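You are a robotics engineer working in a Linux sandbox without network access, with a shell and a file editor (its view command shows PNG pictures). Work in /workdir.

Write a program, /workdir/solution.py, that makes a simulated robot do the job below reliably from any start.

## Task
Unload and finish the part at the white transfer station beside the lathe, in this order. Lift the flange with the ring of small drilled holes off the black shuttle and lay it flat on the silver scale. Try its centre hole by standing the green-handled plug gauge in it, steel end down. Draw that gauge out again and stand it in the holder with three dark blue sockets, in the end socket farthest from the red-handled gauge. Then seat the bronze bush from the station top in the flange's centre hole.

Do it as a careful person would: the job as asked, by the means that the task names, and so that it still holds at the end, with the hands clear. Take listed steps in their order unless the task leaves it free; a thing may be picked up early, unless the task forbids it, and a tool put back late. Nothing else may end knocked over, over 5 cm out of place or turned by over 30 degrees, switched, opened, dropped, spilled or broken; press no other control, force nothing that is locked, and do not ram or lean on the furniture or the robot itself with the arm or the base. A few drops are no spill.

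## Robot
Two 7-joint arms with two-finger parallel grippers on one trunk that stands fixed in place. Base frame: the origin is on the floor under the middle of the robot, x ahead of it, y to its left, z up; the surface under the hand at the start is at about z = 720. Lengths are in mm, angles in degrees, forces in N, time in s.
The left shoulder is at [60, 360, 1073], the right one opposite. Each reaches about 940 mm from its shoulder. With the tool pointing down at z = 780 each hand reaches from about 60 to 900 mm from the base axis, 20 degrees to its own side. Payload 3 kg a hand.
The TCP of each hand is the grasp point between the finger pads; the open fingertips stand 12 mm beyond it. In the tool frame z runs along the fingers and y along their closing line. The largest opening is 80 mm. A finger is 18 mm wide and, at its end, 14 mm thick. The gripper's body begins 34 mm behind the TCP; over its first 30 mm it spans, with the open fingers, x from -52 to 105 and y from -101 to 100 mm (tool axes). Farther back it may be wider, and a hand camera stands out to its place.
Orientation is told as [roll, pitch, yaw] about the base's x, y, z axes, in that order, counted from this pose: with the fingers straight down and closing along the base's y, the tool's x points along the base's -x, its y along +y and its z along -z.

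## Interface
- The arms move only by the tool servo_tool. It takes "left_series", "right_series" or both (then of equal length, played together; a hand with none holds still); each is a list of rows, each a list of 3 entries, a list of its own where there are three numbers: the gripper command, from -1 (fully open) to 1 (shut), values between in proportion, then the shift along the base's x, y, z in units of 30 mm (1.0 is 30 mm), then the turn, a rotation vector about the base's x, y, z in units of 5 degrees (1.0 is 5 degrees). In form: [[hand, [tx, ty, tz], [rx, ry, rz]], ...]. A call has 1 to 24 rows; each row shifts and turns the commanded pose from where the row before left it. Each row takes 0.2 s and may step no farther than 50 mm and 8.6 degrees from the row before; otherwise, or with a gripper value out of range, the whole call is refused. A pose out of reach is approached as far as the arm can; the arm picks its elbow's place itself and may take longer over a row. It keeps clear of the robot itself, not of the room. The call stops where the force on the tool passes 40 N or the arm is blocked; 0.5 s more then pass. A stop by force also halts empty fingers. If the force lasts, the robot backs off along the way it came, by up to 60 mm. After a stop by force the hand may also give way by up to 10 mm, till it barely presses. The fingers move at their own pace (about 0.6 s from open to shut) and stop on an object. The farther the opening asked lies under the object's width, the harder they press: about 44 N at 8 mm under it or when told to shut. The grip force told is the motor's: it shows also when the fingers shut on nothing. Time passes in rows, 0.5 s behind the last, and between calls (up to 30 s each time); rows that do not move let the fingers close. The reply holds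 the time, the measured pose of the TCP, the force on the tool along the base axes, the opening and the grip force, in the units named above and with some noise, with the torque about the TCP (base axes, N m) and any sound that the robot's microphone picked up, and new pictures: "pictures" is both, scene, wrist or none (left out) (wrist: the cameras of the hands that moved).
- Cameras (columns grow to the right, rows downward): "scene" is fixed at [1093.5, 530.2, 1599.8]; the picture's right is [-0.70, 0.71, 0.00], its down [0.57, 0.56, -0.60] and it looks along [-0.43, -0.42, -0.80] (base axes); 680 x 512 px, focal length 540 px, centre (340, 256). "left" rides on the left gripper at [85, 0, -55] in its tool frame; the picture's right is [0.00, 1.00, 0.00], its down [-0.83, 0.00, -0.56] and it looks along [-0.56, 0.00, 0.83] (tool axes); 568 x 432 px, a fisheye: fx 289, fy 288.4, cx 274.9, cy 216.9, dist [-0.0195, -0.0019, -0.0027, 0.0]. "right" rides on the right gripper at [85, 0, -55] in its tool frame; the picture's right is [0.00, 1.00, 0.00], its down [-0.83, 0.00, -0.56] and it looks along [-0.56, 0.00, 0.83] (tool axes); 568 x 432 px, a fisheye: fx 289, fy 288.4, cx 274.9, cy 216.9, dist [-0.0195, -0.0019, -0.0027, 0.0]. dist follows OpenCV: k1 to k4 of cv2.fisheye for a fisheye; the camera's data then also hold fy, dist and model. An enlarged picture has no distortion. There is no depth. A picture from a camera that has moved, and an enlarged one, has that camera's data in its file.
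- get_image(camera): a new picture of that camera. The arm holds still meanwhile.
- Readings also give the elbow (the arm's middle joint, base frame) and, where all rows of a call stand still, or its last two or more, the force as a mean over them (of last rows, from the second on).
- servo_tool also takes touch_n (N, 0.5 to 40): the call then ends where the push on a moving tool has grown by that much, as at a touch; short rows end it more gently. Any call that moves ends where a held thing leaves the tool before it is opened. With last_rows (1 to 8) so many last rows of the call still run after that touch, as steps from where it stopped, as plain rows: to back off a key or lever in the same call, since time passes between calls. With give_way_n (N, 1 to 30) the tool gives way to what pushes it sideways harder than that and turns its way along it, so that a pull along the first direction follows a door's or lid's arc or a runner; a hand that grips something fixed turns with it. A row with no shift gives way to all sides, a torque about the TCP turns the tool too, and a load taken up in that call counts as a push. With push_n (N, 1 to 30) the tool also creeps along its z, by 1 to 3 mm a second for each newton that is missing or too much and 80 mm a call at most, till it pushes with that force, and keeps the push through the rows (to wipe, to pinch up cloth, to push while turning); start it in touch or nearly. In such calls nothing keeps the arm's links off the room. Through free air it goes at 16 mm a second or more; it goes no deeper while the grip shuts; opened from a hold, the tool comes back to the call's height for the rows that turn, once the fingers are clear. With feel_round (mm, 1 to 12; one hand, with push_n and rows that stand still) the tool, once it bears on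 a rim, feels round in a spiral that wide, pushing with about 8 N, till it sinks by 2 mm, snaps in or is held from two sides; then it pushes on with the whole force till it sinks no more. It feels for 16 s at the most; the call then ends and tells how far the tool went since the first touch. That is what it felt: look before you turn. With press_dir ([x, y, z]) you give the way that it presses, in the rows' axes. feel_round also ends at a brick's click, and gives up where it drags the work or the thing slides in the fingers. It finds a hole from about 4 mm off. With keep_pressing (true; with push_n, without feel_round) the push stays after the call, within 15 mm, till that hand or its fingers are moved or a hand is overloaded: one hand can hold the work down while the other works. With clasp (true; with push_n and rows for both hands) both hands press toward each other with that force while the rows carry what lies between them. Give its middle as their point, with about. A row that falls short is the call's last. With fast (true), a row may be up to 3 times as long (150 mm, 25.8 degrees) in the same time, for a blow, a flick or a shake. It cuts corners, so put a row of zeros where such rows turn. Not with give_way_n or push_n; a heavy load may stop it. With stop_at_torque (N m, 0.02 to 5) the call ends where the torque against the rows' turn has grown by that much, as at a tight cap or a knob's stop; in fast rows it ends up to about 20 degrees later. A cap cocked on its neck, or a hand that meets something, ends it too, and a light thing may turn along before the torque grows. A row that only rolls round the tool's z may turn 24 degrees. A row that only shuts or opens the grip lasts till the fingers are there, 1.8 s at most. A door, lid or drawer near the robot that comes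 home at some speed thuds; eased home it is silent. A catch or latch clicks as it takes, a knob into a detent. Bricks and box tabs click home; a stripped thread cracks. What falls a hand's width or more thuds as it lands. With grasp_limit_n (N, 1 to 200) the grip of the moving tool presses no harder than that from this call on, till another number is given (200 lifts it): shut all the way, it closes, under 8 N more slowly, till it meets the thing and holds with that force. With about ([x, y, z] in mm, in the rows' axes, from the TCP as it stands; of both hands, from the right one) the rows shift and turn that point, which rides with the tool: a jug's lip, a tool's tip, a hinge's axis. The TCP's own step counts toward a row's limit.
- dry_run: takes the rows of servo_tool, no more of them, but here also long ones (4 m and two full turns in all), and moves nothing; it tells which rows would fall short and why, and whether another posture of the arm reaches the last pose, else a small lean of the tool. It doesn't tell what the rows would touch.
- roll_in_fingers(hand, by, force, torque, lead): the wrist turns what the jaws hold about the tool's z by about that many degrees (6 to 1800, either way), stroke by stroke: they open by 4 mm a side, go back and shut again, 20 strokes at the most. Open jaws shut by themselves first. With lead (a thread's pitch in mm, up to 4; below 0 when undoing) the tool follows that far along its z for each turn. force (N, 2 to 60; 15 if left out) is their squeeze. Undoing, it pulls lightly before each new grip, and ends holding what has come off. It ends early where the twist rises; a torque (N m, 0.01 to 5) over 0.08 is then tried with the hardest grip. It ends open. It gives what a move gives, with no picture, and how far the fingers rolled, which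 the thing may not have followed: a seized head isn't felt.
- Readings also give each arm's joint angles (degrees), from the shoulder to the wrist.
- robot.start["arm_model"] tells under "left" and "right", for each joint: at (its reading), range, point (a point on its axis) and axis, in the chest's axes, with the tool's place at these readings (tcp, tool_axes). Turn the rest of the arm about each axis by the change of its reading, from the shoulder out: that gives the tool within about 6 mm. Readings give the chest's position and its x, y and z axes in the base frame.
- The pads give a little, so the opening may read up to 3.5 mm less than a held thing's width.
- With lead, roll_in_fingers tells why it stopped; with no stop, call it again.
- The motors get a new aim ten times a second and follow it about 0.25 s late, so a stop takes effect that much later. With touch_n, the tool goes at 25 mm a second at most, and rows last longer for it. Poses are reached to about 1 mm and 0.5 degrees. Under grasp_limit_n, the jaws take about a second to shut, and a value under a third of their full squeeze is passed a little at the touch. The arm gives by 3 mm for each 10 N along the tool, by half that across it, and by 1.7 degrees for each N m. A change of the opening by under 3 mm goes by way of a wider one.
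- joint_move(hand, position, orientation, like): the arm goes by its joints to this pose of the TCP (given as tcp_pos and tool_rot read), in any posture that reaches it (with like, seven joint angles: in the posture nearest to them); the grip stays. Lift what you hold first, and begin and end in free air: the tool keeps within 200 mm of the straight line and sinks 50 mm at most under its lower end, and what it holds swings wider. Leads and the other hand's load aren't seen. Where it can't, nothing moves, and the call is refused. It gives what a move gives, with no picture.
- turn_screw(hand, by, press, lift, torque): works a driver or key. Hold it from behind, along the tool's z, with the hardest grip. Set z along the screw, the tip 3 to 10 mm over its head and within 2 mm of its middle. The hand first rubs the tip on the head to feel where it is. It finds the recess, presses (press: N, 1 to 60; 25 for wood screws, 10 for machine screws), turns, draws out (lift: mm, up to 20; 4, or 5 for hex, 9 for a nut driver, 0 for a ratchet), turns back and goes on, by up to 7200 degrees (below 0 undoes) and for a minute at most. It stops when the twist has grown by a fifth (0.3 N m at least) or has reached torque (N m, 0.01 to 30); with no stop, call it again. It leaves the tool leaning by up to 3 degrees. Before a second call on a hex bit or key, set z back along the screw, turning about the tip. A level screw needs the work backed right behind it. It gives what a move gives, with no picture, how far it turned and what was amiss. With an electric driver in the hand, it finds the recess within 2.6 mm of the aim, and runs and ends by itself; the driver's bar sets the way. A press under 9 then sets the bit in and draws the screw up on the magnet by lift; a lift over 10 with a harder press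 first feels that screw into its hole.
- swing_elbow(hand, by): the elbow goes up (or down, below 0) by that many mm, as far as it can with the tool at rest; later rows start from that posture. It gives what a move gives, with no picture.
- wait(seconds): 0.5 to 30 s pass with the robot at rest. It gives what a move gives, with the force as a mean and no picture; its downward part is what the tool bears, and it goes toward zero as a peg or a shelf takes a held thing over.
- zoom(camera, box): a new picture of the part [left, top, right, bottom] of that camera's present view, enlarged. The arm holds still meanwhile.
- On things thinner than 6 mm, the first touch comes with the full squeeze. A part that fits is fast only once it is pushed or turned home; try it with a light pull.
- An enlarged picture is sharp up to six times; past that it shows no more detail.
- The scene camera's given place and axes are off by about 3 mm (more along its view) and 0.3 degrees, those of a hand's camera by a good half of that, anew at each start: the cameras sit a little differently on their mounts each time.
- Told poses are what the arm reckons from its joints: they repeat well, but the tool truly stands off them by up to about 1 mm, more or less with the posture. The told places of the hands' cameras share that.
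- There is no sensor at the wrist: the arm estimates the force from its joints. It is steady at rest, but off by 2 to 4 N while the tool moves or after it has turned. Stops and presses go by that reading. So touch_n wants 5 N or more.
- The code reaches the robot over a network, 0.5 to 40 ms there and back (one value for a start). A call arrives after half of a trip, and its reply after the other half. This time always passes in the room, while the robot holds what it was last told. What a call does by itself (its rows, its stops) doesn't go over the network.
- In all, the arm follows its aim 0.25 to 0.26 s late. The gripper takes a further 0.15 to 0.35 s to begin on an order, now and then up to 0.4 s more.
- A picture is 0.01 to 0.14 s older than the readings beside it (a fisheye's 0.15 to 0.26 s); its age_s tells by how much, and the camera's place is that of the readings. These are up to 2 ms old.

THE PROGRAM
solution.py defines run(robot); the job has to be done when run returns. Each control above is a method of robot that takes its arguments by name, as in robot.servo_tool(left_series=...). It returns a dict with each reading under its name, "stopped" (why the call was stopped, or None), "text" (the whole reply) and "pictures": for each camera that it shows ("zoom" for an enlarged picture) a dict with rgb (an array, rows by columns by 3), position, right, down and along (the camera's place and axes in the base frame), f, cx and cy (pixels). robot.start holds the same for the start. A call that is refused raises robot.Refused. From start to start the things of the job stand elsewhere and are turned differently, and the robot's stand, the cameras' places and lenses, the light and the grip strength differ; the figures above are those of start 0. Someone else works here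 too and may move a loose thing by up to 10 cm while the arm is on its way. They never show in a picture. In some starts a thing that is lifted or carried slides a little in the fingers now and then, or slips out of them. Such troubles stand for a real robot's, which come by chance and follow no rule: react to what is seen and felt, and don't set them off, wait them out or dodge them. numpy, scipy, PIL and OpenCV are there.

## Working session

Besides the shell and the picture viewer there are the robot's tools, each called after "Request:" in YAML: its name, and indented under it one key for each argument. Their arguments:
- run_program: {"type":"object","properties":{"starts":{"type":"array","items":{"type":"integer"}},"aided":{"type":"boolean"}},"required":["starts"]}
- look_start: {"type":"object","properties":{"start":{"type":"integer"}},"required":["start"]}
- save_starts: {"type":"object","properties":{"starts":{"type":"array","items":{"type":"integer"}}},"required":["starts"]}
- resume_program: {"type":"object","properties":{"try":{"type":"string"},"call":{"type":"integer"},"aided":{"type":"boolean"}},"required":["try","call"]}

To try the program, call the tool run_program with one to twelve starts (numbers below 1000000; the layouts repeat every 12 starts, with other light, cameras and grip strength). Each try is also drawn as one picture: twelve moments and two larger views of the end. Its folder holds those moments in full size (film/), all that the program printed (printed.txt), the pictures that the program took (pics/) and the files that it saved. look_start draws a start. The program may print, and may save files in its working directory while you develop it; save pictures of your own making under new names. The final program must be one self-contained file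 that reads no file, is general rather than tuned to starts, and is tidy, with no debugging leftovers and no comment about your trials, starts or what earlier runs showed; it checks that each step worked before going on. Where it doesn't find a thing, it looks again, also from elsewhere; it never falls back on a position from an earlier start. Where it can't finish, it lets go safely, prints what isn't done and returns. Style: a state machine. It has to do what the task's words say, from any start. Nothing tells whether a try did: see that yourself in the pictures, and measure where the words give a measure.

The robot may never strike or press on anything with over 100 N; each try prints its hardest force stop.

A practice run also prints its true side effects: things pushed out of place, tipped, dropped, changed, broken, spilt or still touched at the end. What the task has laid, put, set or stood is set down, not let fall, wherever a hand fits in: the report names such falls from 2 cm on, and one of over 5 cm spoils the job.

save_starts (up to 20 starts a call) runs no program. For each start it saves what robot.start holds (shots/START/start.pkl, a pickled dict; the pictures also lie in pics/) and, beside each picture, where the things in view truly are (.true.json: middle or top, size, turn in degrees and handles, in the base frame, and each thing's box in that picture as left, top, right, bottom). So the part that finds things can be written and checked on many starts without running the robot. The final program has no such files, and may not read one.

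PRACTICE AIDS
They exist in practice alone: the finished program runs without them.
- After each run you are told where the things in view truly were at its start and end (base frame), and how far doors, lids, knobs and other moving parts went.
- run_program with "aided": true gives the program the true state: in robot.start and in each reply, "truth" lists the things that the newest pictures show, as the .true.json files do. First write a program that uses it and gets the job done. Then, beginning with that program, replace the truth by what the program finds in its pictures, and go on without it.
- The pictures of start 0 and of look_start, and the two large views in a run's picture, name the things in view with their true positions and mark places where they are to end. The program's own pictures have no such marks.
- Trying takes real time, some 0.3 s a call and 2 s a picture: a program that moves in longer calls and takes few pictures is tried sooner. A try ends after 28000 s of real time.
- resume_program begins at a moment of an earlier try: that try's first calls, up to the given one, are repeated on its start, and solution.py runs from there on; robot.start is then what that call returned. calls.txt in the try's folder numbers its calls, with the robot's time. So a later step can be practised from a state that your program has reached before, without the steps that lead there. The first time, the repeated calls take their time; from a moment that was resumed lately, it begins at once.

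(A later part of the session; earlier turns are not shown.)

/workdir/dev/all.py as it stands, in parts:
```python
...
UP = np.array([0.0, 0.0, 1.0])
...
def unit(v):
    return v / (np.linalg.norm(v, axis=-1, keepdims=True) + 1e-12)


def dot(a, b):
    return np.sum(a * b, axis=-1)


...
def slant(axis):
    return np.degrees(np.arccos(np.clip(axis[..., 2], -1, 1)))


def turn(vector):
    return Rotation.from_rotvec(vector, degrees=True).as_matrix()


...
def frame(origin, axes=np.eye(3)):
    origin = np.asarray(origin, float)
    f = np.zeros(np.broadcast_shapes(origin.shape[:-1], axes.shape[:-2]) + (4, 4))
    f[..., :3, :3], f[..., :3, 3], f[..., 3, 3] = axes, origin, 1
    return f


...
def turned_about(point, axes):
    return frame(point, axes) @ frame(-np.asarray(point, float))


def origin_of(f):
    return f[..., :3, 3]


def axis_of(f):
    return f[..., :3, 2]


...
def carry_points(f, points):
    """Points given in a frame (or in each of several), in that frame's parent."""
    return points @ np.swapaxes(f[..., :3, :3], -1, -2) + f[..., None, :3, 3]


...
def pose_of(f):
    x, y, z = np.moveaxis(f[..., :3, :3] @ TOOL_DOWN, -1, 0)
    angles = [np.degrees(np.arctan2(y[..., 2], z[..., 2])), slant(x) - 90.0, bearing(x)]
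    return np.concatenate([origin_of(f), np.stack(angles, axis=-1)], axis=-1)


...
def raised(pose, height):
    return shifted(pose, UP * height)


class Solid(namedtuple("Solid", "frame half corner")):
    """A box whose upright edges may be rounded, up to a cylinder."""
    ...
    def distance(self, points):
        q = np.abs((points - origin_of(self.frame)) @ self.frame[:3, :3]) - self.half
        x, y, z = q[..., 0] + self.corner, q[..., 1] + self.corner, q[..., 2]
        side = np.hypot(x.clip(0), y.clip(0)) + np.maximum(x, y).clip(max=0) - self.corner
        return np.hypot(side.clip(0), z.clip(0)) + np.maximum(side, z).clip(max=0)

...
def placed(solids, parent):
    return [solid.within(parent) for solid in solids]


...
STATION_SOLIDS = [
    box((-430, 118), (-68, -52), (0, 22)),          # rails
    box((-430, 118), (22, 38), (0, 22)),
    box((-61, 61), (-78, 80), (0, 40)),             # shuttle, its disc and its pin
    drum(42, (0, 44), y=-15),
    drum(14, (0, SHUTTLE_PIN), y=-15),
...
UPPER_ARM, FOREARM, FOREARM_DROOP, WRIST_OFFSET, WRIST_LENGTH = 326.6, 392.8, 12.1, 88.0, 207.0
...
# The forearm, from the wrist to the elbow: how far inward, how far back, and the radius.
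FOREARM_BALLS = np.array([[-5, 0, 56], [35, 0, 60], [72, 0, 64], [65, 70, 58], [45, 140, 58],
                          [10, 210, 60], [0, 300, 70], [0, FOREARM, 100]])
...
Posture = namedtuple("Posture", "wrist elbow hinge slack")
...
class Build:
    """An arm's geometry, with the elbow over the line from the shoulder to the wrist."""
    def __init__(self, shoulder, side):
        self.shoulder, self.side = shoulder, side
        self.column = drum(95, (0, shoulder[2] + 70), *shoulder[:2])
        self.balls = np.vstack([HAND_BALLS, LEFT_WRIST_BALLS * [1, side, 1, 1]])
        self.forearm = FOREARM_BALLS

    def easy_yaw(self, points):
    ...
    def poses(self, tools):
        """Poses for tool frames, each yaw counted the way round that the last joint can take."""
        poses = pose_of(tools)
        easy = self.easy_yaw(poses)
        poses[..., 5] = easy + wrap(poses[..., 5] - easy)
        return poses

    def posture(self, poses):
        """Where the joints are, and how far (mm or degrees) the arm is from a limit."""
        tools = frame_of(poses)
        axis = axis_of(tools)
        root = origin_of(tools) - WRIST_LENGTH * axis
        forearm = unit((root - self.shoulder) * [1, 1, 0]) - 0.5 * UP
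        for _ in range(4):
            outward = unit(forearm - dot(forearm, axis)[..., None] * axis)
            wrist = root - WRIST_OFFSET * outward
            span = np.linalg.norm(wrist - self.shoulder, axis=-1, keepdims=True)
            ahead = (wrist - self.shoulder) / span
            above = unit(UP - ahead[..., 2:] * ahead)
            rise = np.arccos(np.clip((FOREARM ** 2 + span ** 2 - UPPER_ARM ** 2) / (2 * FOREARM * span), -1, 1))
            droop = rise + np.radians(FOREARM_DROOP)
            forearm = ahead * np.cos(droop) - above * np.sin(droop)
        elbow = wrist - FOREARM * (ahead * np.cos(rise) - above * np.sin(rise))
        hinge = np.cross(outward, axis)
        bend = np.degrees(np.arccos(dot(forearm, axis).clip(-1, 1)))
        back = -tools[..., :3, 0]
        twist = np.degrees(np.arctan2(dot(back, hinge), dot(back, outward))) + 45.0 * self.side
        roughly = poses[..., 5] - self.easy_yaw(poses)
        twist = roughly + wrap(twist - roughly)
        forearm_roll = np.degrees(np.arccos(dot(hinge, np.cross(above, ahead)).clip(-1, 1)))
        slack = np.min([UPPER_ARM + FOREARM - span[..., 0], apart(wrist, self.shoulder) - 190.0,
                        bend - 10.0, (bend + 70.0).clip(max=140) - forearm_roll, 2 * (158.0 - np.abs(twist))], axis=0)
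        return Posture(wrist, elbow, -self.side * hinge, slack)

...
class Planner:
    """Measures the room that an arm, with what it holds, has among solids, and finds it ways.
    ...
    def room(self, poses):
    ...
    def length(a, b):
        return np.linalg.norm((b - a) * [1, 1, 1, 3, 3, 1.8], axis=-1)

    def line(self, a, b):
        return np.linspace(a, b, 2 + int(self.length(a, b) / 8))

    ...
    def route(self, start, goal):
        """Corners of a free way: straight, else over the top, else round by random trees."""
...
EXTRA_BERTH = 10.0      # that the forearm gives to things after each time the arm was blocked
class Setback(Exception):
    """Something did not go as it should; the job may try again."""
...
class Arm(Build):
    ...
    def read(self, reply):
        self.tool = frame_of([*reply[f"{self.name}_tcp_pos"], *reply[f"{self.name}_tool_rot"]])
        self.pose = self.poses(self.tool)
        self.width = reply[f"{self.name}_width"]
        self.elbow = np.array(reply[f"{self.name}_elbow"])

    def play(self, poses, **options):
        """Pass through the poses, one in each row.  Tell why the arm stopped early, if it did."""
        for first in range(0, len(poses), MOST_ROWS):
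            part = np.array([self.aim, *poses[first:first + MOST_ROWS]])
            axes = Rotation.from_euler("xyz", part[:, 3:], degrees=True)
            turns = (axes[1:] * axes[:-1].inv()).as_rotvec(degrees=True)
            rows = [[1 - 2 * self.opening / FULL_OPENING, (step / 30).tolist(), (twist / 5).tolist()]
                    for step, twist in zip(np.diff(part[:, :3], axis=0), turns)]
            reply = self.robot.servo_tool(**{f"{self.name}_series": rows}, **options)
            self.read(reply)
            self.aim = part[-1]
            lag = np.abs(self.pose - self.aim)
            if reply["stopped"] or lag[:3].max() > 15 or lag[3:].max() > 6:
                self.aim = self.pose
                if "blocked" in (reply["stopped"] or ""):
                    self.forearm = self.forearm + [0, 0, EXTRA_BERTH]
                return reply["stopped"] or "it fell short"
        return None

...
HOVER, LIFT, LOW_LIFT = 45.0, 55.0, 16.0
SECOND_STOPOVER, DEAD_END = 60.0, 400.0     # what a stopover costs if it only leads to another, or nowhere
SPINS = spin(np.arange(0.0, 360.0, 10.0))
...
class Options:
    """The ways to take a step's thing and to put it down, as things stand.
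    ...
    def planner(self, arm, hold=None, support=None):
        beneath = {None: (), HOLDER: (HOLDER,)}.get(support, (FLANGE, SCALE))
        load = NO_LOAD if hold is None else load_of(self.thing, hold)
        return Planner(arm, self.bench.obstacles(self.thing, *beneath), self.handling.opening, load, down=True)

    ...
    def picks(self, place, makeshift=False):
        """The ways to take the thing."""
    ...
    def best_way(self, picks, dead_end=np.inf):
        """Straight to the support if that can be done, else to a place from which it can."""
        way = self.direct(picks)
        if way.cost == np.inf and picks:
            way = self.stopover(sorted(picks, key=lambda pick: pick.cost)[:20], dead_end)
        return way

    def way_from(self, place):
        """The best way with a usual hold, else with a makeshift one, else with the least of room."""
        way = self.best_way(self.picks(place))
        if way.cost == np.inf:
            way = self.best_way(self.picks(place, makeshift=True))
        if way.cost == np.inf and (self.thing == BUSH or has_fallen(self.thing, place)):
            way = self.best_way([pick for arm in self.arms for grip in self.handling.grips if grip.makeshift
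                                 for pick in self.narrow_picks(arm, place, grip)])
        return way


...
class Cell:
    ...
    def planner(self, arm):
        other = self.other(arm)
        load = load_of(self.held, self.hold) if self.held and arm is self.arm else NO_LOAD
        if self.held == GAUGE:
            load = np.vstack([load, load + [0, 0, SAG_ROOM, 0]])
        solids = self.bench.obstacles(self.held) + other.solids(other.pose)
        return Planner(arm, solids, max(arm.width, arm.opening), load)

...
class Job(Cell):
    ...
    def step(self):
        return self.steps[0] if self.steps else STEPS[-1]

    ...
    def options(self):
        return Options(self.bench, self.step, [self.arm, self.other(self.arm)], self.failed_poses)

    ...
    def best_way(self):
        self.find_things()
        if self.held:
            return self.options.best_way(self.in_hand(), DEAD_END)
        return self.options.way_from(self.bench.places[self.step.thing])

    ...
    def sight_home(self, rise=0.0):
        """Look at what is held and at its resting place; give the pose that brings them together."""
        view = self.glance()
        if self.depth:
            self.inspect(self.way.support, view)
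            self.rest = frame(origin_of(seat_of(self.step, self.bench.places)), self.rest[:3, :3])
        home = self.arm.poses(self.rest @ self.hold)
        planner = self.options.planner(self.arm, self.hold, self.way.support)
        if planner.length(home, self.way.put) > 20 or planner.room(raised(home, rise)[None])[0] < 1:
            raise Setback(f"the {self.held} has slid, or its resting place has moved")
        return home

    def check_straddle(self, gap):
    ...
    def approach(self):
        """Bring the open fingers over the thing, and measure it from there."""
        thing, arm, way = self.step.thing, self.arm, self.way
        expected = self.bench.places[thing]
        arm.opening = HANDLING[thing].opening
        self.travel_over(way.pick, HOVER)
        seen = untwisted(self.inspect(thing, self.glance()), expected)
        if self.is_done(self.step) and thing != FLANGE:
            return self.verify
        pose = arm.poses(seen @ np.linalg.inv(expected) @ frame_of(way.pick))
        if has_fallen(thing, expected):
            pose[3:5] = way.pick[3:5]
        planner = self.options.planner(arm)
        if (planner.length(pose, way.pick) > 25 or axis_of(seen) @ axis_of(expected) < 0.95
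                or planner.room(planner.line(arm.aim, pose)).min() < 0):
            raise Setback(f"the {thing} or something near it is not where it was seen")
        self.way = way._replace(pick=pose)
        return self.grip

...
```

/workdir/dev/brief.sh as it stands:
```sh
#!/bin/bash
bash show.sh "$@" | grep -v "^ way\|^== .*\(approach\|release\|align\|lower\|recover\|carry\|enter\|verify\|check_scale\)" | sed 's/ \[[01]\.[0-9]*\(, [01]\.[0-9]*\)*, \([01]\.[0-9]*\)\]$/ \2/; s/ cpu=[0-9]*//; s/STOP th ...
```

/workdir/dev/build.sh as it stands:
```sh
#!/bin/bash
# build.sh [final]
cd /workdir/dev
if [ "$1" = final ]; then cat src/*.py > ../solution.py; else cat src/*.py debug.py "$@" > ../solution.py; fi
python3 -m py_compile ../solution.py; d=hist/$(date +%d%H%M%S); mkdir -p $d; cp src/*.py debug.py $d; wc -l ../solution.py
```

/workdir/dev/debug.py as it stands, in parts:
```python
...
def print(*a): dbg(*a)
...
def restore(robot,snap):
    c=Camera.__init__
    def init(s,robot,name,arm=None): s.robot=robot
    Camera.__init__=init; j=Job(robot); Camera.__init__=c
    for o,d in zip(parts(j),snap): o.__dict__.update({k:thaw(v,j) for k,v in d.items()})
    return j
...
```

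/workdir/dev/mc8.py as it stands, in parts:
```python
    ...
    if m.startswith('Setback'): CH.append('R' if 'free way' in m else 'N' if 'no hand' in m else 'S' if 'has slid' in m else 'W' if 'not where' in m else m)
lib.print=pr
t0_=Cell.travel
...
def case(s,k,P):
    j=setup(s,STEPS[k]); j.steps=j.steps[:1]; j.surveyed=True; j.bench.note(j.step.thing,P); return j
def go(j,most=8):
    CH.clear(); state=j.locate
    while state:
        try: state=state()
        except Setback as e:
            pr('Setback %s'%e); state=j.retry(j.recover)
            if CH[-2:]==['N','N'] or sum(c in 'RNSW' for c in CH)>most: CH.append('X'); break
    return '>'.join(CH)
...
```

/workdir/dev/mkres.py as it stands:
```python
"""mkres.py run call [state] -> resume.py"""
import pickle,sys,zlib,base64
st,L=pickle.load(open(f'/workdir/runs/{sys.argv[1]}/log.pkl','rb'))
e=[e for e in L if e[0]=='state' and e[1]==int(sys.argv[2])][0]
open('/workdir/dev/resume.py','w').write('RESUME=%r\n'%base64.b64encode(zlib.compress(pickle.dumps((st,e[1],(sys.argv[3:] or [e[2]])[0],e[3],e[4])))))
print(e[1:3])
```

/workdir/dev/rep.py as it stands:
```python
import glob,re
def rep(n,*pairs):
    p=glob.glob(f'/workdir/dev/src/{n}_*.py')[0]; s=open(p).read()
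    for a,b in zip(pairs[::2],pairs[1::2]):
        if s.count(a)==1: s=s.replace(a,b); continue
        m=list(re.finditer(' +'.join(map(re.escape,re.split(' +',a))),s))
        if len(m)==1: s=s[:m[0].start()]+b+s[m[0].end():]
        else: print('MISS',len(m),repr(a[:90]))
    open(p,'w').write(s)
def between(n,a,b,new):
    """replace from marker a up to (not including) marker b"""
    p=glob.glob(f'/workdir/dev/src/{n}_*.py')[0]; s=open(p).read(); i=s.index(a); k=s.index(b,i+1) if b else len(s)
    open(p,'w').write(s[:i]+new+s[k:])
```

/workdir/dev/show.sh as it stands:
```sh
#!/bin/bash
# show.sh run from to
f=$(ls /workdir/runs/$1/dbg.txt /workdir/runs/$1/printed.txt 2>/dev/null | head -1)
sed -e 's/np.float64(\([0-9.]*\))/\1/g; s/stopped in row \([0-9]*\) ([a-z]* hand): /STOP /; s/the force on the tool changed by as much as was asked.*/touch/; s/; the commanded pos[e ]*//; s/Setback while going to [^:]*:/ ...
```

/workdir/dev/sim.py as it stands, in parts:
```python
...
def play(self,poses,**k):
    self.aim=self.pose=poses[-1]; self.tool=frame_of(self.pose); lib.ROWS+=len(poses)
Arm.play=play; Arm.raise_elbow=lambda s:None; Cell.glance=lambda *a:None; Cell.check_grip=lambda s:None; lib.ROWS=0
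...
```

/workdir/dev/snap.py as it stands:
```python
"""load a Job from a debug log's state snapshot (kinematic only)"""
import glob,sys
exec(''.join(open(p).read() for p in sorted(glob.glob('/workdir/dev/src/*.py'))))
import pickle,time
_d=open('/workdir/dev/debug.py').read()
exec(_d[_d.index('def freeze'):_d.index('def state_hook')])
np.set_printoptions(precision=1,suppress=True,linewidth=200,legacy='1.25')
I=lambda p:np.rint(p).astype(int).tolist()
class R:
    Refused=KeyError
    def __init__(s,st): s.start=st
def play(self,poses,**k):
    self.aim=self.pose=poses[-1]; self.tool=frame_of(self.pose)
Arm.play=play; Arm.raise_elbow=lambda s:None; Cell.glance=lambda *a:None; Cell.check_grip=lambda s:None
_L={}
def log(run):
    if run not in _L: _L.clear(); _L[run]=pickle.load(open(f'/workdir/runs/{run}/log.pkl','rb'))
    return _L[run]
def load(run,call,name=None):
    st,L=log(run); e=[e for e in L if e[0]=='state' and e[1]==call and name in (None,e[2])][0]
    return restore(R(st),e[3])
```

```bash
cd /workdir/dev; cat > t93.py <<'E'
from snap import *
def chain(st,rep,name):
    m=st['arm_model'][name]; T=frame(rep['chest position'],np.array(rep['chest axes']).T); pts=[];ax=[]
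    for q0,q,p,a in zip(m['at'],rep[name+'_joint angles'],m['point'],m['axis']):
        pts.append(carry_points(T,np.array([p],float))[0]); ax.append(T[:3,:3]@a)
        T=T@turned_about(p,turn((q-q0)*unit(np.array(a))))
    return np.array(pts),np.array(ax)
def true_posture(st,rep,a):
    pts,ax=chain(st,rep,a.name); a.read(rep); axis=axis_of(a.tool); root=origin_of(a.tool)-WRIST_LENGTH*axis
    P=a.posture(a.pose); h=unit(ax[5]-(ax[5]@axis)*axis); h*=np.sign(h@P.hinge)
    outward=np.cross(axis,-a.side*h)
    return Posture(root-WRIST_OFFSET*outward,a.elbow,h,0),P
def gap(P,solids):
    back=unit(P.elbow-P.wrist); C=np.array([P.wrist+x*P.hinge+y*back for x,y,_ in FOREARM_BALLS])
    return min((s.distance(C)-FOREARM_BALLS[:,2]).min() for s in solids)
if __name__=='__main__':
  for d in sorted(glob.glob('/workdir/runs/061*/log.pkl')+glob.glob('/workdir/runs/05[38]*/log.pkl')):
    run=d.split('/')[-2]; st,L=log(run); j=restore(R(st),[e for e in L if e[0]=='state'][1][3]); sol=placed(STATION_SOLIDS,j.bench.station); rows=[]
    for e in L:
        if e[0]=='call' and e[2]=='servo_tool':
            a=j.arms['right_series' in e[3]]; T,P=true_posture(st,e[4],a)
            rows.append((gap(T,sol),gap(P,sol),np.linalg.norm(T.wrist-P.wrist),np.linalg.norm(T.elbow-P.elbow),e[1]))
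    rows=np.array(rows); k=rows[:,0].argmin()
    print(run,int(run[9:])%12,'true/model gap, wrist, elbow err',I(rows[k]),'wrist err med/max',I([np.median(rows[:,2]),rows[:,2].max()]))
  st,L=log('061_start158'); j=load('061_start158',80); a=j.arms[1]
  for e in L:
    if e[0]=='call' and 66<=e[1]<=80 and 'right_elbow' in e[4]:
        T,P=true_posture(st,e[4],a); print(e[1],e[2],I(a.pose),I(T.elbow-P.elbow),I(T.wrist-P.wrist))
E
python3 t93.py
```

```text
053_start120 0 true/model gap, wrist, elbow err [20, 20, 1, 3, 150] wrist err med/max [6, 24]
053_start121 1 true/model gap, wrist, elbow err [18, 16, 9, 21, 38] wrist err med/max [7, 20]
053_start122 2 true/model gap, wrist, elbow err [30, 32, 3, 10, 69] wrist err med/max [3, 17]
053_start123 3 true/model gap, wrist, elbow err [25, 24, 1, 4, 147] wrist err med/max [5, 31]
053_start124 4 true/model gap, wrist, elbow err [66, 64, 5, 12, 42] wrist err med/max [3, 24]
053_start125 5 true/model gap, wrist, elbow err [20, 18, 13, 39, 154] wrist err med/max [3, 26]
053_start126 6 true/model gap, wrist, elbow err [67, 76, 8, 19, 145] wrist err med/max [7, 24]
053_start127 7 true/model gap, wrist, elbow err [97, 107, 8, 20, 41] wrist err med/max [8, 19]
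053_start128 8 true/model gap, wrist, elbow err [12, 12, 7, 16, 38] wrist err med/max [4, 22]
053_start129 9 true/model gap, wrist, elbow err [59, 61, 2, 4, 204] wrist err med/max [4, 24]
053_start130 10 true/model gap, wrist, elbow err [21, 21, 16, 44, 164] wrist err med/max [3, 16]
053_start131 11 true/model gap, wrist, elbow err [6, 9, 8, 28, 376] wrist err med/max [4, 29]
058_start144 0 true/model gap, wrist, elbow err [18, 19, 1, 2, 139] wrist err med/max [6, 19]
058_start145 1 true/model gap, wrist, elbow err [10, 9, 8, 19, 43] wrist err med/max [4, 15]
058_start146 2 true/model gap, wrist, elbow err [27, 25, 2, 6, 201] wrist err med/max [2, 14]
058_start147 3 true/model gap, wrist, elbow err [24, 23, 2, 5, 146] wrist err med/max [6, 21]
058_start148 4 true/model gap, wrist, elbow err [47, 51, 6, 20, 282] wrist err med/max [4, 27]
058_start149 5 true/model gap, wrist, elbow err [20, 18, 10, 30, 159] wrist err med/max [3, 27]
058_start150 6 true/model gap, wrist, elbow err [95, 95, 0, 1, 132] wrist err med/max [3, 22]
058_start151 7 true/model gap, wrist, elbow err [97, 106, 8, 19, 36] wrist err med/max [7, 22]
058_start152 8 true/model gap, wrist, elbow err [16, 15, 8, 18, 41] wrist err med/max [5, 20]
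058_start153 9 true/model gap, wrist, elbow err [56, 62, 6, 14, 153] wrist err med/max [3, 22]
058_start154 10 true/model gap, wrist, elbow err [22, 22, 15, 43, 158] wrist err med/max [3, 15]
058_start155 11 true/model gap, wrist, elbow err [0, 14, 11, 29, 221] wrist err med/max [3, 15]
061_start156 0 true/model gap, wrist, elbow err [17, 16, 2, 7, 157] wrist err med/max [5, 25]
061_start157 1 true/model gap, wrist, elbow err [13, 16, 7, 21, 223] wrist err med/max [5, 15]
061_start158 2 true/model gap, wrist, elbow err [3, 15, 19, 47, 79] wrist err med/max [4, 19]
061_start159 3 true/model gap, wrist, elbow err [24, 22, 2, 4, 203] wrist err med/max [5, 32]
061_start160 4 true/model gap, wrist, elbow err [50, 47, 6, 22, 187] wrist err med/max [5, 29]
061_start161 5 true/model gap, wrist, elbow err [21, 17, 19, 60, 227] wrist err med/max [4, 21]
061_start162 6 true/model gap, wrist, elbow err [31, 40, 9, 29, 194] wrist err med/max [9, 25]
061_start163 7 true/model gap, wrist, elbow err [96, 106, 9, 22, 36] wrist err med/max [6, 21]
061_start164 8 true/model gap, wrist, elbow err [24, 23, 3, 8, 198] wrist err med/max [3, 14]
061_start165 9 true/model gap, wrist, elbow err [70, 70, 0, 1, 88] wrist err med/max [3, 38]
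061_start166 10 true/model gap, wrist, elbow err [27, 27, 16, 43, 158] wrist err med/max [4, 16]
061_start167 11 true/model gap, wrist, elbow err [15, 17, 8, 28, 313] wrist err med/max [2, 29]
66 servo_tool [674, -96, 758, 0, 0, -40] [4, -10, 0] [2, -3, 0]
67 servo_tool [674, -95, 782, 0, 0, -40] [4, -10, -1] [2, -3, 0]
68 servo_tool [641, -136, 975, 0, 0, 20] [9, -23, -1] [3, -6, 0]
70 servo_tool [608, -96, 786, 0, 0, 40] [20, -43, -4] [9, -15, 0]
71 swing_elbow [608, -96, 786, 0, 0, 40] [20, -43, -4] [9, -15, 0]
72 swing_elbow [608, -96, 786, 0, 0, 40] [20, -43, -4] [9, -15, 0]
73 swing_elbow [608, -96, 786, 0, 0, 40] [20, -43, -4] [9, -15, 0]
75 servo_tool [609, -97, 786, 0, 0, 40] [19, -43, -4] [9, -15, 0]
76 servo_tool [609, -96, 771, 0, 0, 40] [19, -43, -4] [9, -15, 0]
77 servo_tool [609, -97, 770, 0, 0, 40] [19, -43, -4] [9, -15, 0]
78 servo_tool [609, -98, 771, 0, 0, 40] [19, -43, -4] [9, -15, 0]
79 servo_tool [610, -94, 750, 0, 0, 40] [19, -42, -4] [10, -16, 0]
80 servo_tool [612, -92, 749, 0, -1, 40] [19, -42, -4] [10, -16, 0]
```

```bash
cd /workdir/dev; grep -c "was blocked" ../runs/0[4-6]*/dbg.txt | grep -v ":0"; grep -c "finger landed" ../runs/0[4-6]*/dbg.txt ../runs/04[7]*/printed.txt ../runs/054*/printed.txt | grep -v ":0"; cat o0.txt o1.txt | wc -l;  cat o0.txt o1.txt | grep "[RNSWX]"
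```

```text
../runs/061_start158/dbg.txt:2
../runs/041_start74/dbg.txt:2
../runs/041_start79/dbg.txt:2
../runs/053_start129/dbg.txt:1
../runs/053_start130/dbg.txt:1
../runs/055_start132/dbg.txt:1
../runs/058_start148/dbg.txt:2
../runs/061_start158/dbg.txt:2
../runs/047_start98/printed.txt:4
../runs/054_start143/printed.txt:1
138
66 4 3 [-315, -139, 23] 180 180>180>180>180>180>180>180>180>180>180>180>180>180>180>180>180>180>180>180>180>180>180>180>180>180>180>180>180>180>180>180>X 145
68 4 3 [-268, -178, 14] 180 180>180>180>180>180>180>180>180>180>180>180>180>180>180>180>180>180>180>180>180>180>180>180>180>180>180>180>180>180>180>180>X 160
136 9 3 [-315, -107, 14] 180 180>180>180>180>180>180>180>180>180>180>180>180>180>180>180>180>180>180>180>180>180>180>180>180>180>180>180>180>180>180>180>X 180
5 0 3 [-176, -365, 16] 83 N>N>X 3
9 0 3 [-211, -328, 16] 83 N>N>X 6
57 4 3 [-414, -252, 16] 83 N>N>X 12
67 4 3 [-266, -157, 14] 180 180>180>180>180>180>180>180>180>180>180>180>180>180>180>180>180>180>180>180>180>180>180>180>180>180>180>180>180>180>180>180>X 150
69 4 3 [-276, -113, 14] 180 180>180>180>180>180>180>180>180>180>180>180>180>180>180>180>180>180>180>180>180>180>180>180>180>180>180>180>180>180>180>180>X 151
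95 6 3 [-212, -332, 14] 180 N>N>X 8
137 9 3 [-362, -151, 14] 180 180>180>180>180>180>180>180>180>180>180>180>180>180>180>180>180>180>180>180>180>180>180>180>180>180>180>180>180>180>180>180>X 172
```

```bash
cd /workdir/dev; cat > t94.py <<'E'
from mc8 import *
D=pickle.load(open(sys.argv[1],'rb'))
b0=Options.best_way
def bw(s,p,*a):
    r=b0(s,p,*a)
    print('  way',*((r.arm.name,'hold',I(pose_of(r.hold)),'pick',I(r.pick),'put',I(r.put),r.support) if r.cost<1e9 else ()),'cost %.0f of %d'%(r.cost,len(p))); return r
Options.best_way=bw; lib.SETBACKS_ALLOWED=int(sys.argv[2])
for i in sys.argv[3:]:
    j=case(*D[int(i)]); print(i,go(j))
E
python3 t94.py falls2.pkl 1 68 137
```

```text
  way cost inf of 0
  way right hold [0, 0, 2, 168, 0, -180] pick [523, -478, 746, -12, 0, 0] put [800, -460, 746, -12, 0, 70] None cost 606 of 4
  way cost inf of 0
  way right hold [0, 0, 2, 168, 0, -180] pick [523, -478, 746, -12, 0, 0] put [800, -460, 746, -12, 0, 70] None cost 602 of 4
  way right hold [0, 0, 2, 168, 0, -180] pick [523, -478, 762, -12, 0, 0] put [800, -460, 746, -12, 0, 70] None cost 565 of 1
  way right hold [0, 0, 2, 168, 0, -180] pick [661, -486, 822, -14, 4, 4] put [800, -460, 746, -12, 0, 70] None cost 564 of 1
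  way right hold [0, 0, 6, -180, 0, -180] pick [800, -460, 742, 0, 0, 77] put [800, -460, 742, 0, 0, 80] None cost 559 of 6
  way right hold [0, 0, 6, -180, 0, -180] pick [800, -460, 742, 0, 0, 77] put [800, -460, 742, 0, 0, 80] None cost 559 of 6
  way right hold [0, 0, 6, -180, 0, -180] pick [800, -460, 758, 0, 0, 77] put [800, -460, 742, 0, 0, 80] None cost 556 of 1
  way right hold [0, 0, 6, -180, 0, -180] pick [800, -460, 758, 0, 0, 80] put [800, -460, 742, 0, 0, 80] None cost 556 of 1
68 180>180>X
  way left hold [0, 0, 6, 180, 0, -180] pick [622, -17, 742, 0, 0, -60] put [636, -14, 742, 0, 0, -60] None cost 570 of 11
  way left hold [0, 0, 6, 180, 0, -180] pick [622, -17, 742, 0, 0, -60] put [636, -14, 742, 0, 0, -60] None cost 567 of 11
  way left hold [0, 0, 6, 180, 0, -180] pick [622, -17, 758, 0, 0, -60] put [636, -14, 742, 0, 0, -60] None cost 564 of 1
  way left hold [0, 0, 6, 180, 0, -180] pick [629, -15, 758, 0, 0, -60] put [636, -14, 742, 0, 0, -60] None cost 564 of 1
  way left hold [0, 0, 6, 180, 0, -180] pick [636, -14, 742, 0, 0, -60] put [636, -14, 742, 0, 0, -60] None cost 569 of 10
  way left hold [0, 0, 6, 180, 0, -180] pick [636, -14, 742, 0, 0, -60] put [636, -14, 742, 0, 0, -60] None cost 569 of 10
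  way left hold [0, 0, 6, 180, 0, -180] pick [636, -14, 758, 0, 0, -60] put [636, -14, 742, 0, 0, -60] None cost 564 of 1
  way left hold [0, 0, 6, 180, 0, -180] pick [636, -14, 758, 0, 0, -60] put [636, -14, 742, 0, 0, -60] None cost 564 of 1
137 180>180>X
```

```bash
cd /workdir/dev; cat o0.txt o1.txt | grep "[RNSWX]" | grep -v "180>180" | tail -8; kill -- -$(cat /tmp/bash_jobs.1000/75821cd69d5b/pid) 2>/dev/null; cat o0.txt o1.txt | awk '{print substr($(NF-1),1,20)}' | sort | uniq -c | sort -rn | tr '\n' ';' | tr -s ' '; cp o0.txt b0.txt; cp o1.txt b1.txt; python3 sim.py 0 1 2 3 4 5 6 7 8 9 10 11 | grep -v "level\|route" | sed 's/ [0-9.]*s$//' > sim_a.txt
cat > p1.py <<'E'
from rep import *
rep(70,'SECOND_STOPOVER, DEAD_END = 60.0, 400.0','SECOND_STOPOVER, DEAD_END = 60.0, 140.0',
'''        """The best way with a usual hold, else with a makeshift one, else with the least of room."""
        way = self.best_way(self.picks(place))
''','''        """The best way with a usual hold, else with a makeshift one, else with the least of room."""
        upside_down = slant(axis_of(place)) > 135
        way = self.best_way(self.picks(place), DEAD_END if upside_down else np.inf)
''')
rep(50,'''        self.forearm = FOREARM_BALLS
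''','''        self.forearm, self.elbow_way = FOREARM_BALLS, UP
''',
'above = unit(UP - ahead[..., 2:] * ahead)','above = unit(self.elbow_way - dot(self.elbow_way, ahead)[..., None] * ahead)',
'[[-5, 0, 56], [35, 0, 60], [72, 0, 64],','[[-5, 0, 61], [35, 0, 63], [72, 0, 67],')
rep(60,'''    def play(self, poses, **options):''','''    def as_it_stands(self):
        """This arm for the planner, with the elbow as far aside as it is now."""
        arm = copy.copy(self)
        arm.elbow_way = self.elbow - self.shoulder
        return arm

    def play(self, poses, **options):''',
'''                    self.forearm = self.forearm + [0, 0, EXTRA_BERTH]
''','''                    self.forearm = self.forearm + [0, 0, EXTRA_BERTH]
                    raise Setback(f"the {self.name} arm is blocked")
''')
rep(80,'''        planner = self.options.planner(self.arm, self.hold, self.way.support)
        if planner.length(home, self.way.put) > 20 or planner.room(raised(home, rise)[None])[0] < 1:
            raise Setback(f"the {self.held} has slid, or its resting place has moved")
        return home
''','''        if Planner.length(home, self.way.put) > 20:
            raise Setback(f"the {self.held} has slid, or its resting place has moved")
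        self.check_room(raised(home, rise)[None], self.hold, self.way.support)
        return home

    def check_room(self, poses, hold=None, support=None):
        if self.options.planner(self.arm.as_it_stands(), hold, support).room(poses).min() < 0:
            self.failed_poses.append(poses[-1])
            raise Setback(f"there is too little room at the {support or self.step.thing}")
''',
'''        planner = self.options.planner(arm)
        if (planner.length(pose, way.pick) > 25 or axis_of(seen) @ axis_of(expected) < 0.95
                or planner.room(planner.line(arm.aim, pose)).min() < 0):
            raise Setback(f"the {thing} or something near it is not where it was seen")
''','''        if Planner.length(pose, way.pick) > 25 or axis_of(seen) @ axis_of(expected) < 0.95:
            raise Setback(f"the {thing} is not where it was seen")
        self.check_room(np.linspace(arm.aim, pose, 8))
''')
E
python3 p1.py; python3 sim.py 0 1 2 3 4 5 6 7 8 9 10 11 | grep -v "level\|route" | sed 's/ [0-9.]*s$//' > sim_b.txt; diff sim_a.txt sim_b.txt | cut -c1-150 | tr -d ,; grep -c SPOT sim_a.txt sim_b.txt; grep SETB sim_?.txt
```

```text
5 0 3 [-176, -365, 16] 83 N>N>X 3
9 0 3 [-211, -328, 16] 83 N>N>X 6
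57 4 3 [-414, -252, 16] 83 N>N>X 12
95 6 3 [-212, -332, 14] 180 N>N>X 8
 26 85>11>ok; 19 0>ok; 11 11>ok; 9 100>11>ok; 8 180>113>11>ok; 7 22>ok; 7 113>11>ok; 6 31>ok; 6 180>180>180>180>180>; 5 85>0>ok; 5 31>0>ok; 5 113>0>ok; 4 N>N>X; 4 85>31>ok; 4 22>0>ok; 3 85>0>0>ok; 3 0>0>ok; 2 113>22>ok; 2 100>0>ok; 1 85>85>31>ok; 1 113>0>0>ok;5c5
<    bush right hold [0 20] pick [744 -181 737 0 20 -16] put [714 64 737 0 20 170] 0 slack [25 22] cost 59 SPOT 
---
>    bush right hold [0 20] pick [744 -181 737 0 20 -16] put [714 64 737 0 20 170] 0 slack [25 22] cost 63 SPOT 
14c14
<    flange left hold [-52 0] pick [788 50 803 0 -15 -90] put [591 -118 741 0 0 -110] 0 slack [30 32] cost 11 SPOT off 168
---
>    flange left hold [-52 0] pick [788 50 803 0 -15 -90] put [595 -109 741 0 0 -120] 0 slack [30 31] cost 11 SPOT off 168
34c34
<    bush right hold [0 -20] pick [303 -649 737 0 -20 98] put [790 -547 756 0 -20 30] -1 slack [19 20] cost 30  
---
>    bush right hold [0 -20] pick [303 -649 737 0 -20 88] put [790 -547 756 0 -20 30] -1 slack [18 20] cost 31  
47c47
<    flange left hold [-52 0] pick [788 150 803 0 -15 -90] put [713 -81 759 0 0 -124] 0 slack [39 11] cost 19  off 0
---
>    flange left hold [-52 0] pick [788 150 803 0 -15 -90] put [719 -74 759 0 0 -134] 0 slack [39 10] cost 20  off 0
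6667c6667
<    bush left hold [0 -20] pick [437 -166 737 0 -20 -259] put [640 -10 737 0 -20 -170] 0 slack [11 51] cost 72 SPOT 
<    bush right hold [0 10] pick [640 -10 737 0 10 0] put [798 -116 756 0 10 180] -1 slack [40 28] cost 18  
---
>    bush left hold [0 -20] pick [437 -166 737 0 -20 -259] put [640 -10 737 0 -20 -170] 0 slack [11 51] cost 73 SPOT 
>    bush right hold [0 10] pick [640 -10 737 0 10 10] put [798 -116 756 0 10 180] -1 slack [41 28] cost 19  
sim_a.txt:5
sim_b.txt:5
```

```bash
cd /workdir/dev; sed -i 's/^lib.print=pr/lib.print=pr; lib.SETBACKS_ALLOWED=8/; s/else .W. if .not where. in m else m/else "W" if "not where" in m else "T" if "little room" in m else m/' mc8.py; cat > runmc.sh <<'E'
#!/bin/bash
# runmc.sh name [ids]
cd /workdir/dev; export OMP_NUM_THREADS=1 OPENBLAS_NUM_THREADS=1; n=$1; shift
python3 mc8.py 0 $n.pkl "$@" > $n.0.txt 2>&1 & sleep 1; python3 mc8.py 1 $n.pkl "$@" > $n.1.txt 2>&1; wait
echo == $n; cat $n.?.txt | awk '{print substr($(NF-1),1,20)}' | sort | uniq -c | sort -rn | tr '\n' ';' | tr -s ' '; echo; cat $n.?.txt | grep "[A-Z]" | sort -n | tr -d , | cut -c1-110 | head -40
E
bash runmc.sh falls2 $(python3 -c "print(*[i for i in range(168) if i%14>=10 or i>=138])"); bash runmc.sh moves; bash runmc.sh falls
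```

```text
== falls2
 11 0>ok; 6 113>11>ok; 6 100>0>ok; 5 85>100>11>ok; 4 85>11>ok; 4 85>0>ok; 4 113>0>ok; 3 100>0>0>ok; 2 85>100>0>ok; 2 31>ok; 2 113>22>ok; 2 100>22>0>ok; 2 100>11>ok; 1 N>N>X; 1 85>85>31>ok; 1 85>85>11>ok; 1 85>85>0>ok; 1 85>31>ok; 1 85>113>11>ok; 1 85>100>0>0>ok; 1 180>85>100>11>ok; 1 180>113>11>ok; 1 113>85>11>ok; 1 113>85>0>ok; 1 113>0>T>T>T>T>T>T>T>; 1 100>85>22>ok; 1 100>85>0>ok; 1 100>100>0>ok;
25 1 3 [-217 -148 14] 180 113>0>T>T>T>T>T>T>T>X 27
95 6 3 [-212 -332 14] 180 N>N>X 7
Still running in the background as job /tmp/bash_jobs.1000/fc53d250687f (pid 16251).
```

```bash
cd /workdir/dev; cat /tmp/bash_jobs.1000/fc53d250687f/stdout | tail -n +5; cat falls.?.txt | wc -l; python3 t94.py falls2.pkl 4 25 | tr -d , | tail -9
```

```text
== moves
 98 ok; 62 0>ok; 6 11>ok; 2 N>N>X;
34 2 3 [-415 -229 14] 0 N>N>X 16
86 6 3 [-359 -265 14] 0 N>N>X 14
193
  way right hold [-3 0 26 0 -53 0] pick [590 6 757 0 30 140] put [430 -164 746 0 -53 90] None cost 76 of 1
  way right hold [-3 0 26 0 -53 0] pick [530 -58 962 0 30 140] put [430 -164 746 0 -53 90] None cost 75 of 1
  way left hold [0 0 17 0 -20 0] pick [430 -160 737 0 -20 -260] put [550 -10 737 0 -20 -160] None cost 80 of 1
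  way left hold [0 0 17 0 -20 0] pick [430 -160 737 0 -20 -260] put [550 -10 737 0 -20 -160] None cost 76 of 1
  way left hold [0 0 17 0 -20 0] pick [430 -160 737 0 -20 -260] put [550 -10 737 0 -20 -160] None cost 99 of 1
  way left hold [0 0 17 0 -20 0] pick [430 -160 737 0 -20 -260] put [550 -10 737 0 -20 -160] None cost 100 of 1
  way left hold [0 0 17 0 -20 0] pick [430 -160 737 0 -20 -260] put [550 -10 737 0 -20 -160] None cost 129 of 1
  way left hold [0 0 17 0 -20 0] pick [430 -160 737 0 -20 -260] put [550 -10 737 0 -20 -160] None cost 130 of 1
25 113>0>T>T>T>X
```

```bash
cd /workdir/dev; sed -i 's/self.tool=frame_of(self.pose); lib.ROWS/self.tool=frame_of(self.pose); self.elbow=self.posture(self.pose).elbow; lib.ROWS/' sim.py; cat > t95.py <<'E'
from snap import *
n=0
for d in sorted(glob.glob('/workdir/runs/061*/log.pkl')+glob.glob('/workdir/runs/05[38]*/log.pkl')):
    run=d.split('/')[-2]; st,L=log(run)
    for e in L:
        if e[0]=='state' and e[2] in ('grip','align'):
            j=restore(R(st),e[3]); a=j.arm; a.forearm=FOREARM_BALLS; w=j.way; n+=1
            args=() if e[2]=='grip' else (j.hold,w.support); poses=np.linspace(a.aim,w.pick,8) if e[2]=='grip' else w.put[None]
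            r=[j.options.planner(b,*args).room(poses).min() for b in (a,a.as_it_stands())]
            if r[1]<3: print(run,e[1],e[2],j.step.thing,I(r),'slack',I(a.as_it_stands().posture(poses).slack.min()),I(poses[-1]))
print(n)
E
python3 t95.py; cat /tmp/bash_jobs.1000/fc53d250687f/stdout | tail -n +9
```

```text
061_start158 74 grip flange [5, -8] slack 18 [609, -96, 741, 0, 0, 40]
385
```

```bash
cd /workdir/dev; sleep 100; cat /tmp/bash_jobs.1000/fc53d250687f/stdout | tail -n +9; python3 mkres.py 061_start165 318 locate; bash build.sh resume.py
```

```text
== falls
 84 ok; 32 0>ok; 22 85>11>ok; 18 94>ok; 11 85>0>ok; 11 11>ok; 8 22>ok; 4 31>ok; 3 31>0>ok; 3 22>0>ok; 2 T>85>11>ok; 2 N>N>X; 2 85>0>0>ok; 2 100>11>ok; 2 100>0>ok; 2 0>T>T>T>T>T>T>T>T>X; 2 0>0>ok; 1 T>T>T>T>22>ok; 1 T>T>T>N>N>X; 1 R>85>85>11>ok; 1 R>11>ok; 1 94>0>ok; 1 22>T>T>T>T>T>T>T>T>X;
12 0 3 [-286 -333 16] 83 R>85>85>11>ok 31
28 1 3 [-351 -173 16] 83 R>11>ok 20
29 1 3 [-224 -257 16] 83 0>T>T>T>T>T>T>T>T>X 21
31 1 3 [-157 -243 16] 83 T>T>T>T>22>ok 51
32 1 3 [-241 -206 16] 83 0>T>T>T>T>T>T>T>T>X 17
33 1 3 [-182 -212 16] 83 22>T>T>T>T>T>T>T>T>X 20
35 1 3 [-159 -258 16] 83 T>85>11>ok 26
69 3 3 [-236 -313 16] 83 T>T>T>N>N>X 28
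85 4 3 [-307 -119 16] 83 T>85>11>ok 9
157 8 3 [-204 -275 16] 83 N>N>X 18
208 11 3 [-373 -252 16] 83 N>N>X 18
(318, 'locate')
2309 ../solution.py
```

```bash
cd /workdir/dev; cp falls.0.txt f0.keep; cp falls.1.txt f1.keep; bash runmc.sh falls 12 28 29 31 32 33 35 69 85 157 208; ls noway; cat > t96.py <<'E'
from snap import *
for f in sorted(glob.glob('noway/*.pkl')):
    sh,side,sol,op,load_,a,b=pickle.load(open(f,'rb')); B=Build(sh,side); p=Planner(B,[Solid(*s) for s in sol],op,load_); t=time.time(); r=p.route(a,b)
    print(I(a),I(b),'room',I(p.room(np.array([a,b]))),'slack',I(B.posture(np.array([a,b])).slack),'->',r and (len(r),I(min(p.room(p.line(x,y)).min() for x,y in zip(r,r[1:])))),'%.1f'%(time.time()-t))
E
python3 t96.py | tr -d ,
```

```text
== falls
 2 N>N>X; 2 11>ok; 2 0>0>ok; 1 R>85>85>11>ok; 1 R>11>ok; 1 85>11>ok; 1 31>ok; 1 22>0>ok;
12 0 3 [-286 -333 16] 83 R>85>85>11>ok 40
28 1 3 [-351 -173 16] 83 R>11>ok 23
157 8 3 [-204 -275 16] 83 N>N>X 17
208 11 3 [-373 -252 16] 83 N>N>X 15
16393_1798037586.pkl
16393_1798037638.pkl
16708_1798038446.pkl
16711_1798038447.pkl
[832 -60 759 2 46 -97] [700 25 760 7 46 135] room [12 17] slack [15 32] -> None 10.2
[492 -18 759 -12 0 -42] [427 -165 756 0 -69 90] room [12 7] slack [30 45] -> None 9.6
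[832 -60 759 2 46 -97] [700 25 760 7 46 135] room [12 17] slack [15 32] -> None 10.2
[492 -18 759 -12 0 -42] [427 -165 756 0 -69 90] room [12 7] slack [30 45] -> None 10.4
```

Request:
resume_program:
  try: "061_start165"
  call: 318

```text
start 165: the program ran to its end; ended at 743 s after 167 calls; force stops 0; side effects: none; picture: runs/062_start165/film.png
truly, at the start (base frame, mm): drilled flange middle [771.0, 346.0, 798.0], turned -45.0 degrees; parts scale middle [810.0, 101.0, 729.0], turned 109.0 degrees; green plug gauge middle [356.0, 101.0, 777.0], turned 7.0 degrees; drilled flange bore top [774.0, 343.0, 783.0], turned 11.0 degrees; left gauge socket top [468.0, -29.0, 728.0], turned -45.0 degrees; bronze bush middle [603.0, -47.0, 734.0], turned -150.0 degrees; red plug gauge middle [551.0, -112.0, 785.0], turned -45.0 degrees; gauge holder middle [509.0, -70.0, 736.0], turned -45.0 degrees; socket middle [296.0, 115.0, 734.0], turned -45.0 degrees; shuttle middle [770.0, 347.0, 757.0], slid to 0.0 (shut 0.0, open 340.0)
truly, at the end (base frame, mm): drilled flange middle [815.0, 105.0, 754.0], turned 14.0 degrees; parts scale middle [810.0, 101.0, 729.0], turned 109.0 degrees; green plug gauge middle [468.0, -28.0, 785.0], turned -94.0 degrees; drilled flange bore top [815.0, 105.0, 738.0], turned 69.0 degrees; left gauge socket top [468.0, -29.0, 728.0], turned -45.0 degrees; bronze bush middle [814.0, 105.0, 753.0], turned 72.0 degrees; shuttle middle [770.0, 347.0, 757.0], slid to 0.0 (shut 0.0, open 340.0)
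truly, parts that move: shuttle slides from 0 (shut) to 340 (open) mm: 0 at the start, 0 to 0 on the way, 0 at the end; parts scale tare button slides from 0 (shut) to 2 (open) mm: -0 at the start, -0 to -0 on the way, -0 at the end; station air cock turns from 0 (shut) to 90 (open) degrees: 90 at the start, 90 to 90 on the way, 90 at the end; shuttle valve turns from -40 (shut) to 40 (open) degrees: -40 at the start, -40 to -40 on the way, -40 at the end
cpu 28 {'the bush is not in the fingers.': 1} ['The job is done.']
```

```bash
cd /workdir/dev; W=150 bash brief.sh 062_start165 | head -40; python3 mkres.py 061_start159 474 locate; bash build.sh resume.py
```

```text
== #318 t=0 locate [bush -> flange] left at [636.2 -18.2 822.5 0. 27.7 95. ] w 51.5
 inspect #334 bush [703.6 -33.1 734. ] tilt 0.0 [0.98]
== #334 t=539 grip [bush -> flange] right at [697.2 -29.3 794.7 -26. 46. 87.7] w 51.8
 #338 right 10.0 [698.4 -25.5 749.5 -26. 46. 87.7] F [-2. 0. 1.] w 51.8 
 #339 right grasp_limit_n=8.0 [698.4 -25.6 749.5 -25.9 46. 87.7] F [-1.1 -0.3 1. ] w 34.9 
== #339 t=549 lift [bush -> flange] right at [698.4 -25.6 749.5 -25.9 46. 87.7] w 34.9
 hold #343 [9.7 0.2 29.7 -26. 46. -19.3] bush [701.3 -35.4 749.6] tilt 0.1 0.97
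 hold #348 [9.5 -0.1 29.7 -26. 46. -19.3] bush [693.4 -34.4 749.9] tilt 0.1 0.97
 #349 right [652.7 -22.6 765.7 -26. 45.9 90.7] F [-2.8 -0.9 0.8] w 11.5 OUT 
SETBACK the bush is not in the fingers.
== #351 t=560 locate [bush -> flange] right at [652.7 -22.6 765.7 -26. 45.9 90.8] w 52.5
 review #352: bush [683.5 -35.4 734. ] tilt 0.0 g2.2
 inspect #365 bush [684.9 -37.3 734. ] tilt 0.0 [1.0]
== #365 t=583 grip [bush -> flange] right at [683.5 -36.1 795.1 0.3 -23. -44.7] w 52.5
 #369 right 10.0 [685.2 -36.7 749.1 -0.2 -22.9 -44.9] F [-2.2 1.3 0.8] w 52.5 
 #370 right grasp_limit_n=8.0 [685.2 -36.7 749.2 -0.2 -22.9 -44.9] F [-1.3 1. 1.5] w 35.5 
== #370 t=592 lift [bush -> flange] right at [685.2 -36.7 749.2 -0.2 -22.9 -44.9] w 35.5
 hold #374 [0.8 0.4 29. -0.4 -22.8 0.2] bush [684.3 -36.9 750.6] tilt 0.2 0.93
 hold #382 [0.2 0.1 29. -0.4 -22.8 0.2] bush [680.2 -30.5 750.1] tilt 0.2 0.94
 hold #389 [1.3 0. 29. -0.4 -22.8 0.2] bush [639.9 24.9 749.4] tilt 0.2 0.94
 #391 right 10 [642.6 24.1 744.1 -0.3 -22.9 -40.2] F [0.1 -1.9 -1.7] w 35.5 STOP touch
== #394 t=614 locate [bush -> flange] right at [642.5 24.1 789.7 -0.3 -22.9 -40.2] w 52.5
 inspect #421 bush [642.1 23.6 734. ] tilt 0.0 [1.0]
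== #421 t=649 grip [bush -> flange] left at [643.3 25.4 782.6 0. 9.9 -10.2] w 51.5
 #425 left 10.0 [642.3 23.3 736.9 0. 9.9 -10.2] F [0.4 0.9 0.2] w 51.5 
 #426 left grasp_limit_n=8.0 [642.3 23.3 736.9 0. 9.9 -10.2] F [0.6 0.8 0.6] w 29.8 
== #426 t=658 lift [bush -> flange] left at [642.3 23.3 736.9 0. 9.9 -10.2] w 29.8
 hold #430 [-0.4 0. 17. 0. 10. 0. ] bush [642.2 23.7 749.8] tilt 0.1 0.98
 hold #436 [6.9 -0.9 19.8 -0.1 -0.1 -0. ] bush [677.2 50.2 802.9] tilt 0.3 1.0
== #439 t=678 shift_grip [bush -> flange] left at [808.8 98.4 799.6 0.1 0. -189.8] w 29.4
 hold #442 [8.1 -1.8 19.8 -0.1 -0.1 -0. ] bush [816.4 95.2 793.7] tilt 0.2 1.0
 inspect #442 flange [814.5 96.1 754. ] tilt 0.0 [0.96]
 #444 left 10.0 [781.5 103.7 784. 0.1 0.2 170.2] F [1.1 -0.7 5. ] w 29.4 
 hold #452 [8.2 -1.8 28.1 0.1 0. -0.3] bush [788.4 100.8 784.2] tilt 0.0 0.99
 inspect #452 flange [814.6 96.2 754. ] tilt 0.0 [0.95]
 hold #456 [8.3 -1.6 28.1 0.1 0. -0.3] bush [815.2 96.4 784. ] tilt 0.0 0.98
 inspect #456 flange [814.6 96.4 754. ] tilt 0.0 [0.94]
 #464 left 10 [808.9 104.3 785.7 -0.1 0.4 169.8] F [-0.1 -0.2 0. ] w 35.5 STOP touch
 #465 left 14 [808.1 104.3 776.2 0.1 0. 169.8] F [1.2 -0.3 0.9] w 35.2 STOP touch
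== #467 t=715 press_home [bush -> flange] left at [807.4 104.7 777.5 0.1 0. -190.2] w 52.2
(474, 'locate')
2309 ../solution.py
```

Request:
resume_program:
  try: "061_start159"
  call: 474

```text
start 159: the program ran to its end; ended at 1154 s after 230 calls; force stops 0; side effects: none; picture: runs/063_start159/film.png
truly, at the start (base frame, mm): drilled flange middle [771.0, 346.0, 798.0], turned -45.0 degrees; parts scale middle [875.0, 97.0, 729.0], turned 8.0 degrees; green plug gauge middle [356.0, 23.0, 777.0], turned 120.0 degrees; drilled flange bore top [774.0, 343.0, 783.0], turned 11.0 degrees; left gauge socket top [480.0, -86.0, 728.0], turned -45.0 degrees; bronze bush middle [733.0, -176.0, 734.0], turned -73.0 degrees; red plug gauge middle [562.0, -168.0, 785.0], turned -46.0 degrees; gauge holder middle [521.0, -127.0, 736.0], turned -45.0 degrees; socket middle [310.0, 56.0, 734.0], turned -45.0 degrees; shuttle middle [770.0, 347.0, 757.0], slid to 0.0 (shut 0.0, open 340.0)
truly, at the end (base frame, mm): drilled flange middle [864.0, 98.0, 754.0], turned 74.0 degrees; parts scale middle [875.0, 97.0, 729.0], turned 8.0 degrees; green plug gauge middle [480.0, -85.0, 785.0], turned -35.0 degrees; drilled flange bore top [864.0, 98.0, 738.0], turned 129.0 degrees; left gauge socket top [480.0, -86.0, 728.0], turned -45.0 degrees; bronze bush middle [864.0, 98.0, 753.0], turned -65.0 degrees; shuttle middle [770.0, 347.0, 757.0], slid to 0.0 (shut 0.0, open 340.0)
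truly, parts that move: shuttle slides from 0 (shut) to 340 (open) mm: 0 at the start, 0 to 0 on the way, 0 at the end; parts scale tare button slides from 0 (shut) to 2 (open) mm: -0 at the start, -0 to -0 on the way, -0 at the end; shuttle valve turns from -40 (shut) to 40 (open) degrees: -40 at the start, -40 to -40 on the way, -40 at the end; station air cock turns from 0 (shut) to 90 (open) degrees: 90 at the start, 90 to 90 on the way, 90 at the end
cpu 67 {'the bush is not in the fingers.': 1, 'the bush is not where it was seen.': 2} ['The job is done.']
```

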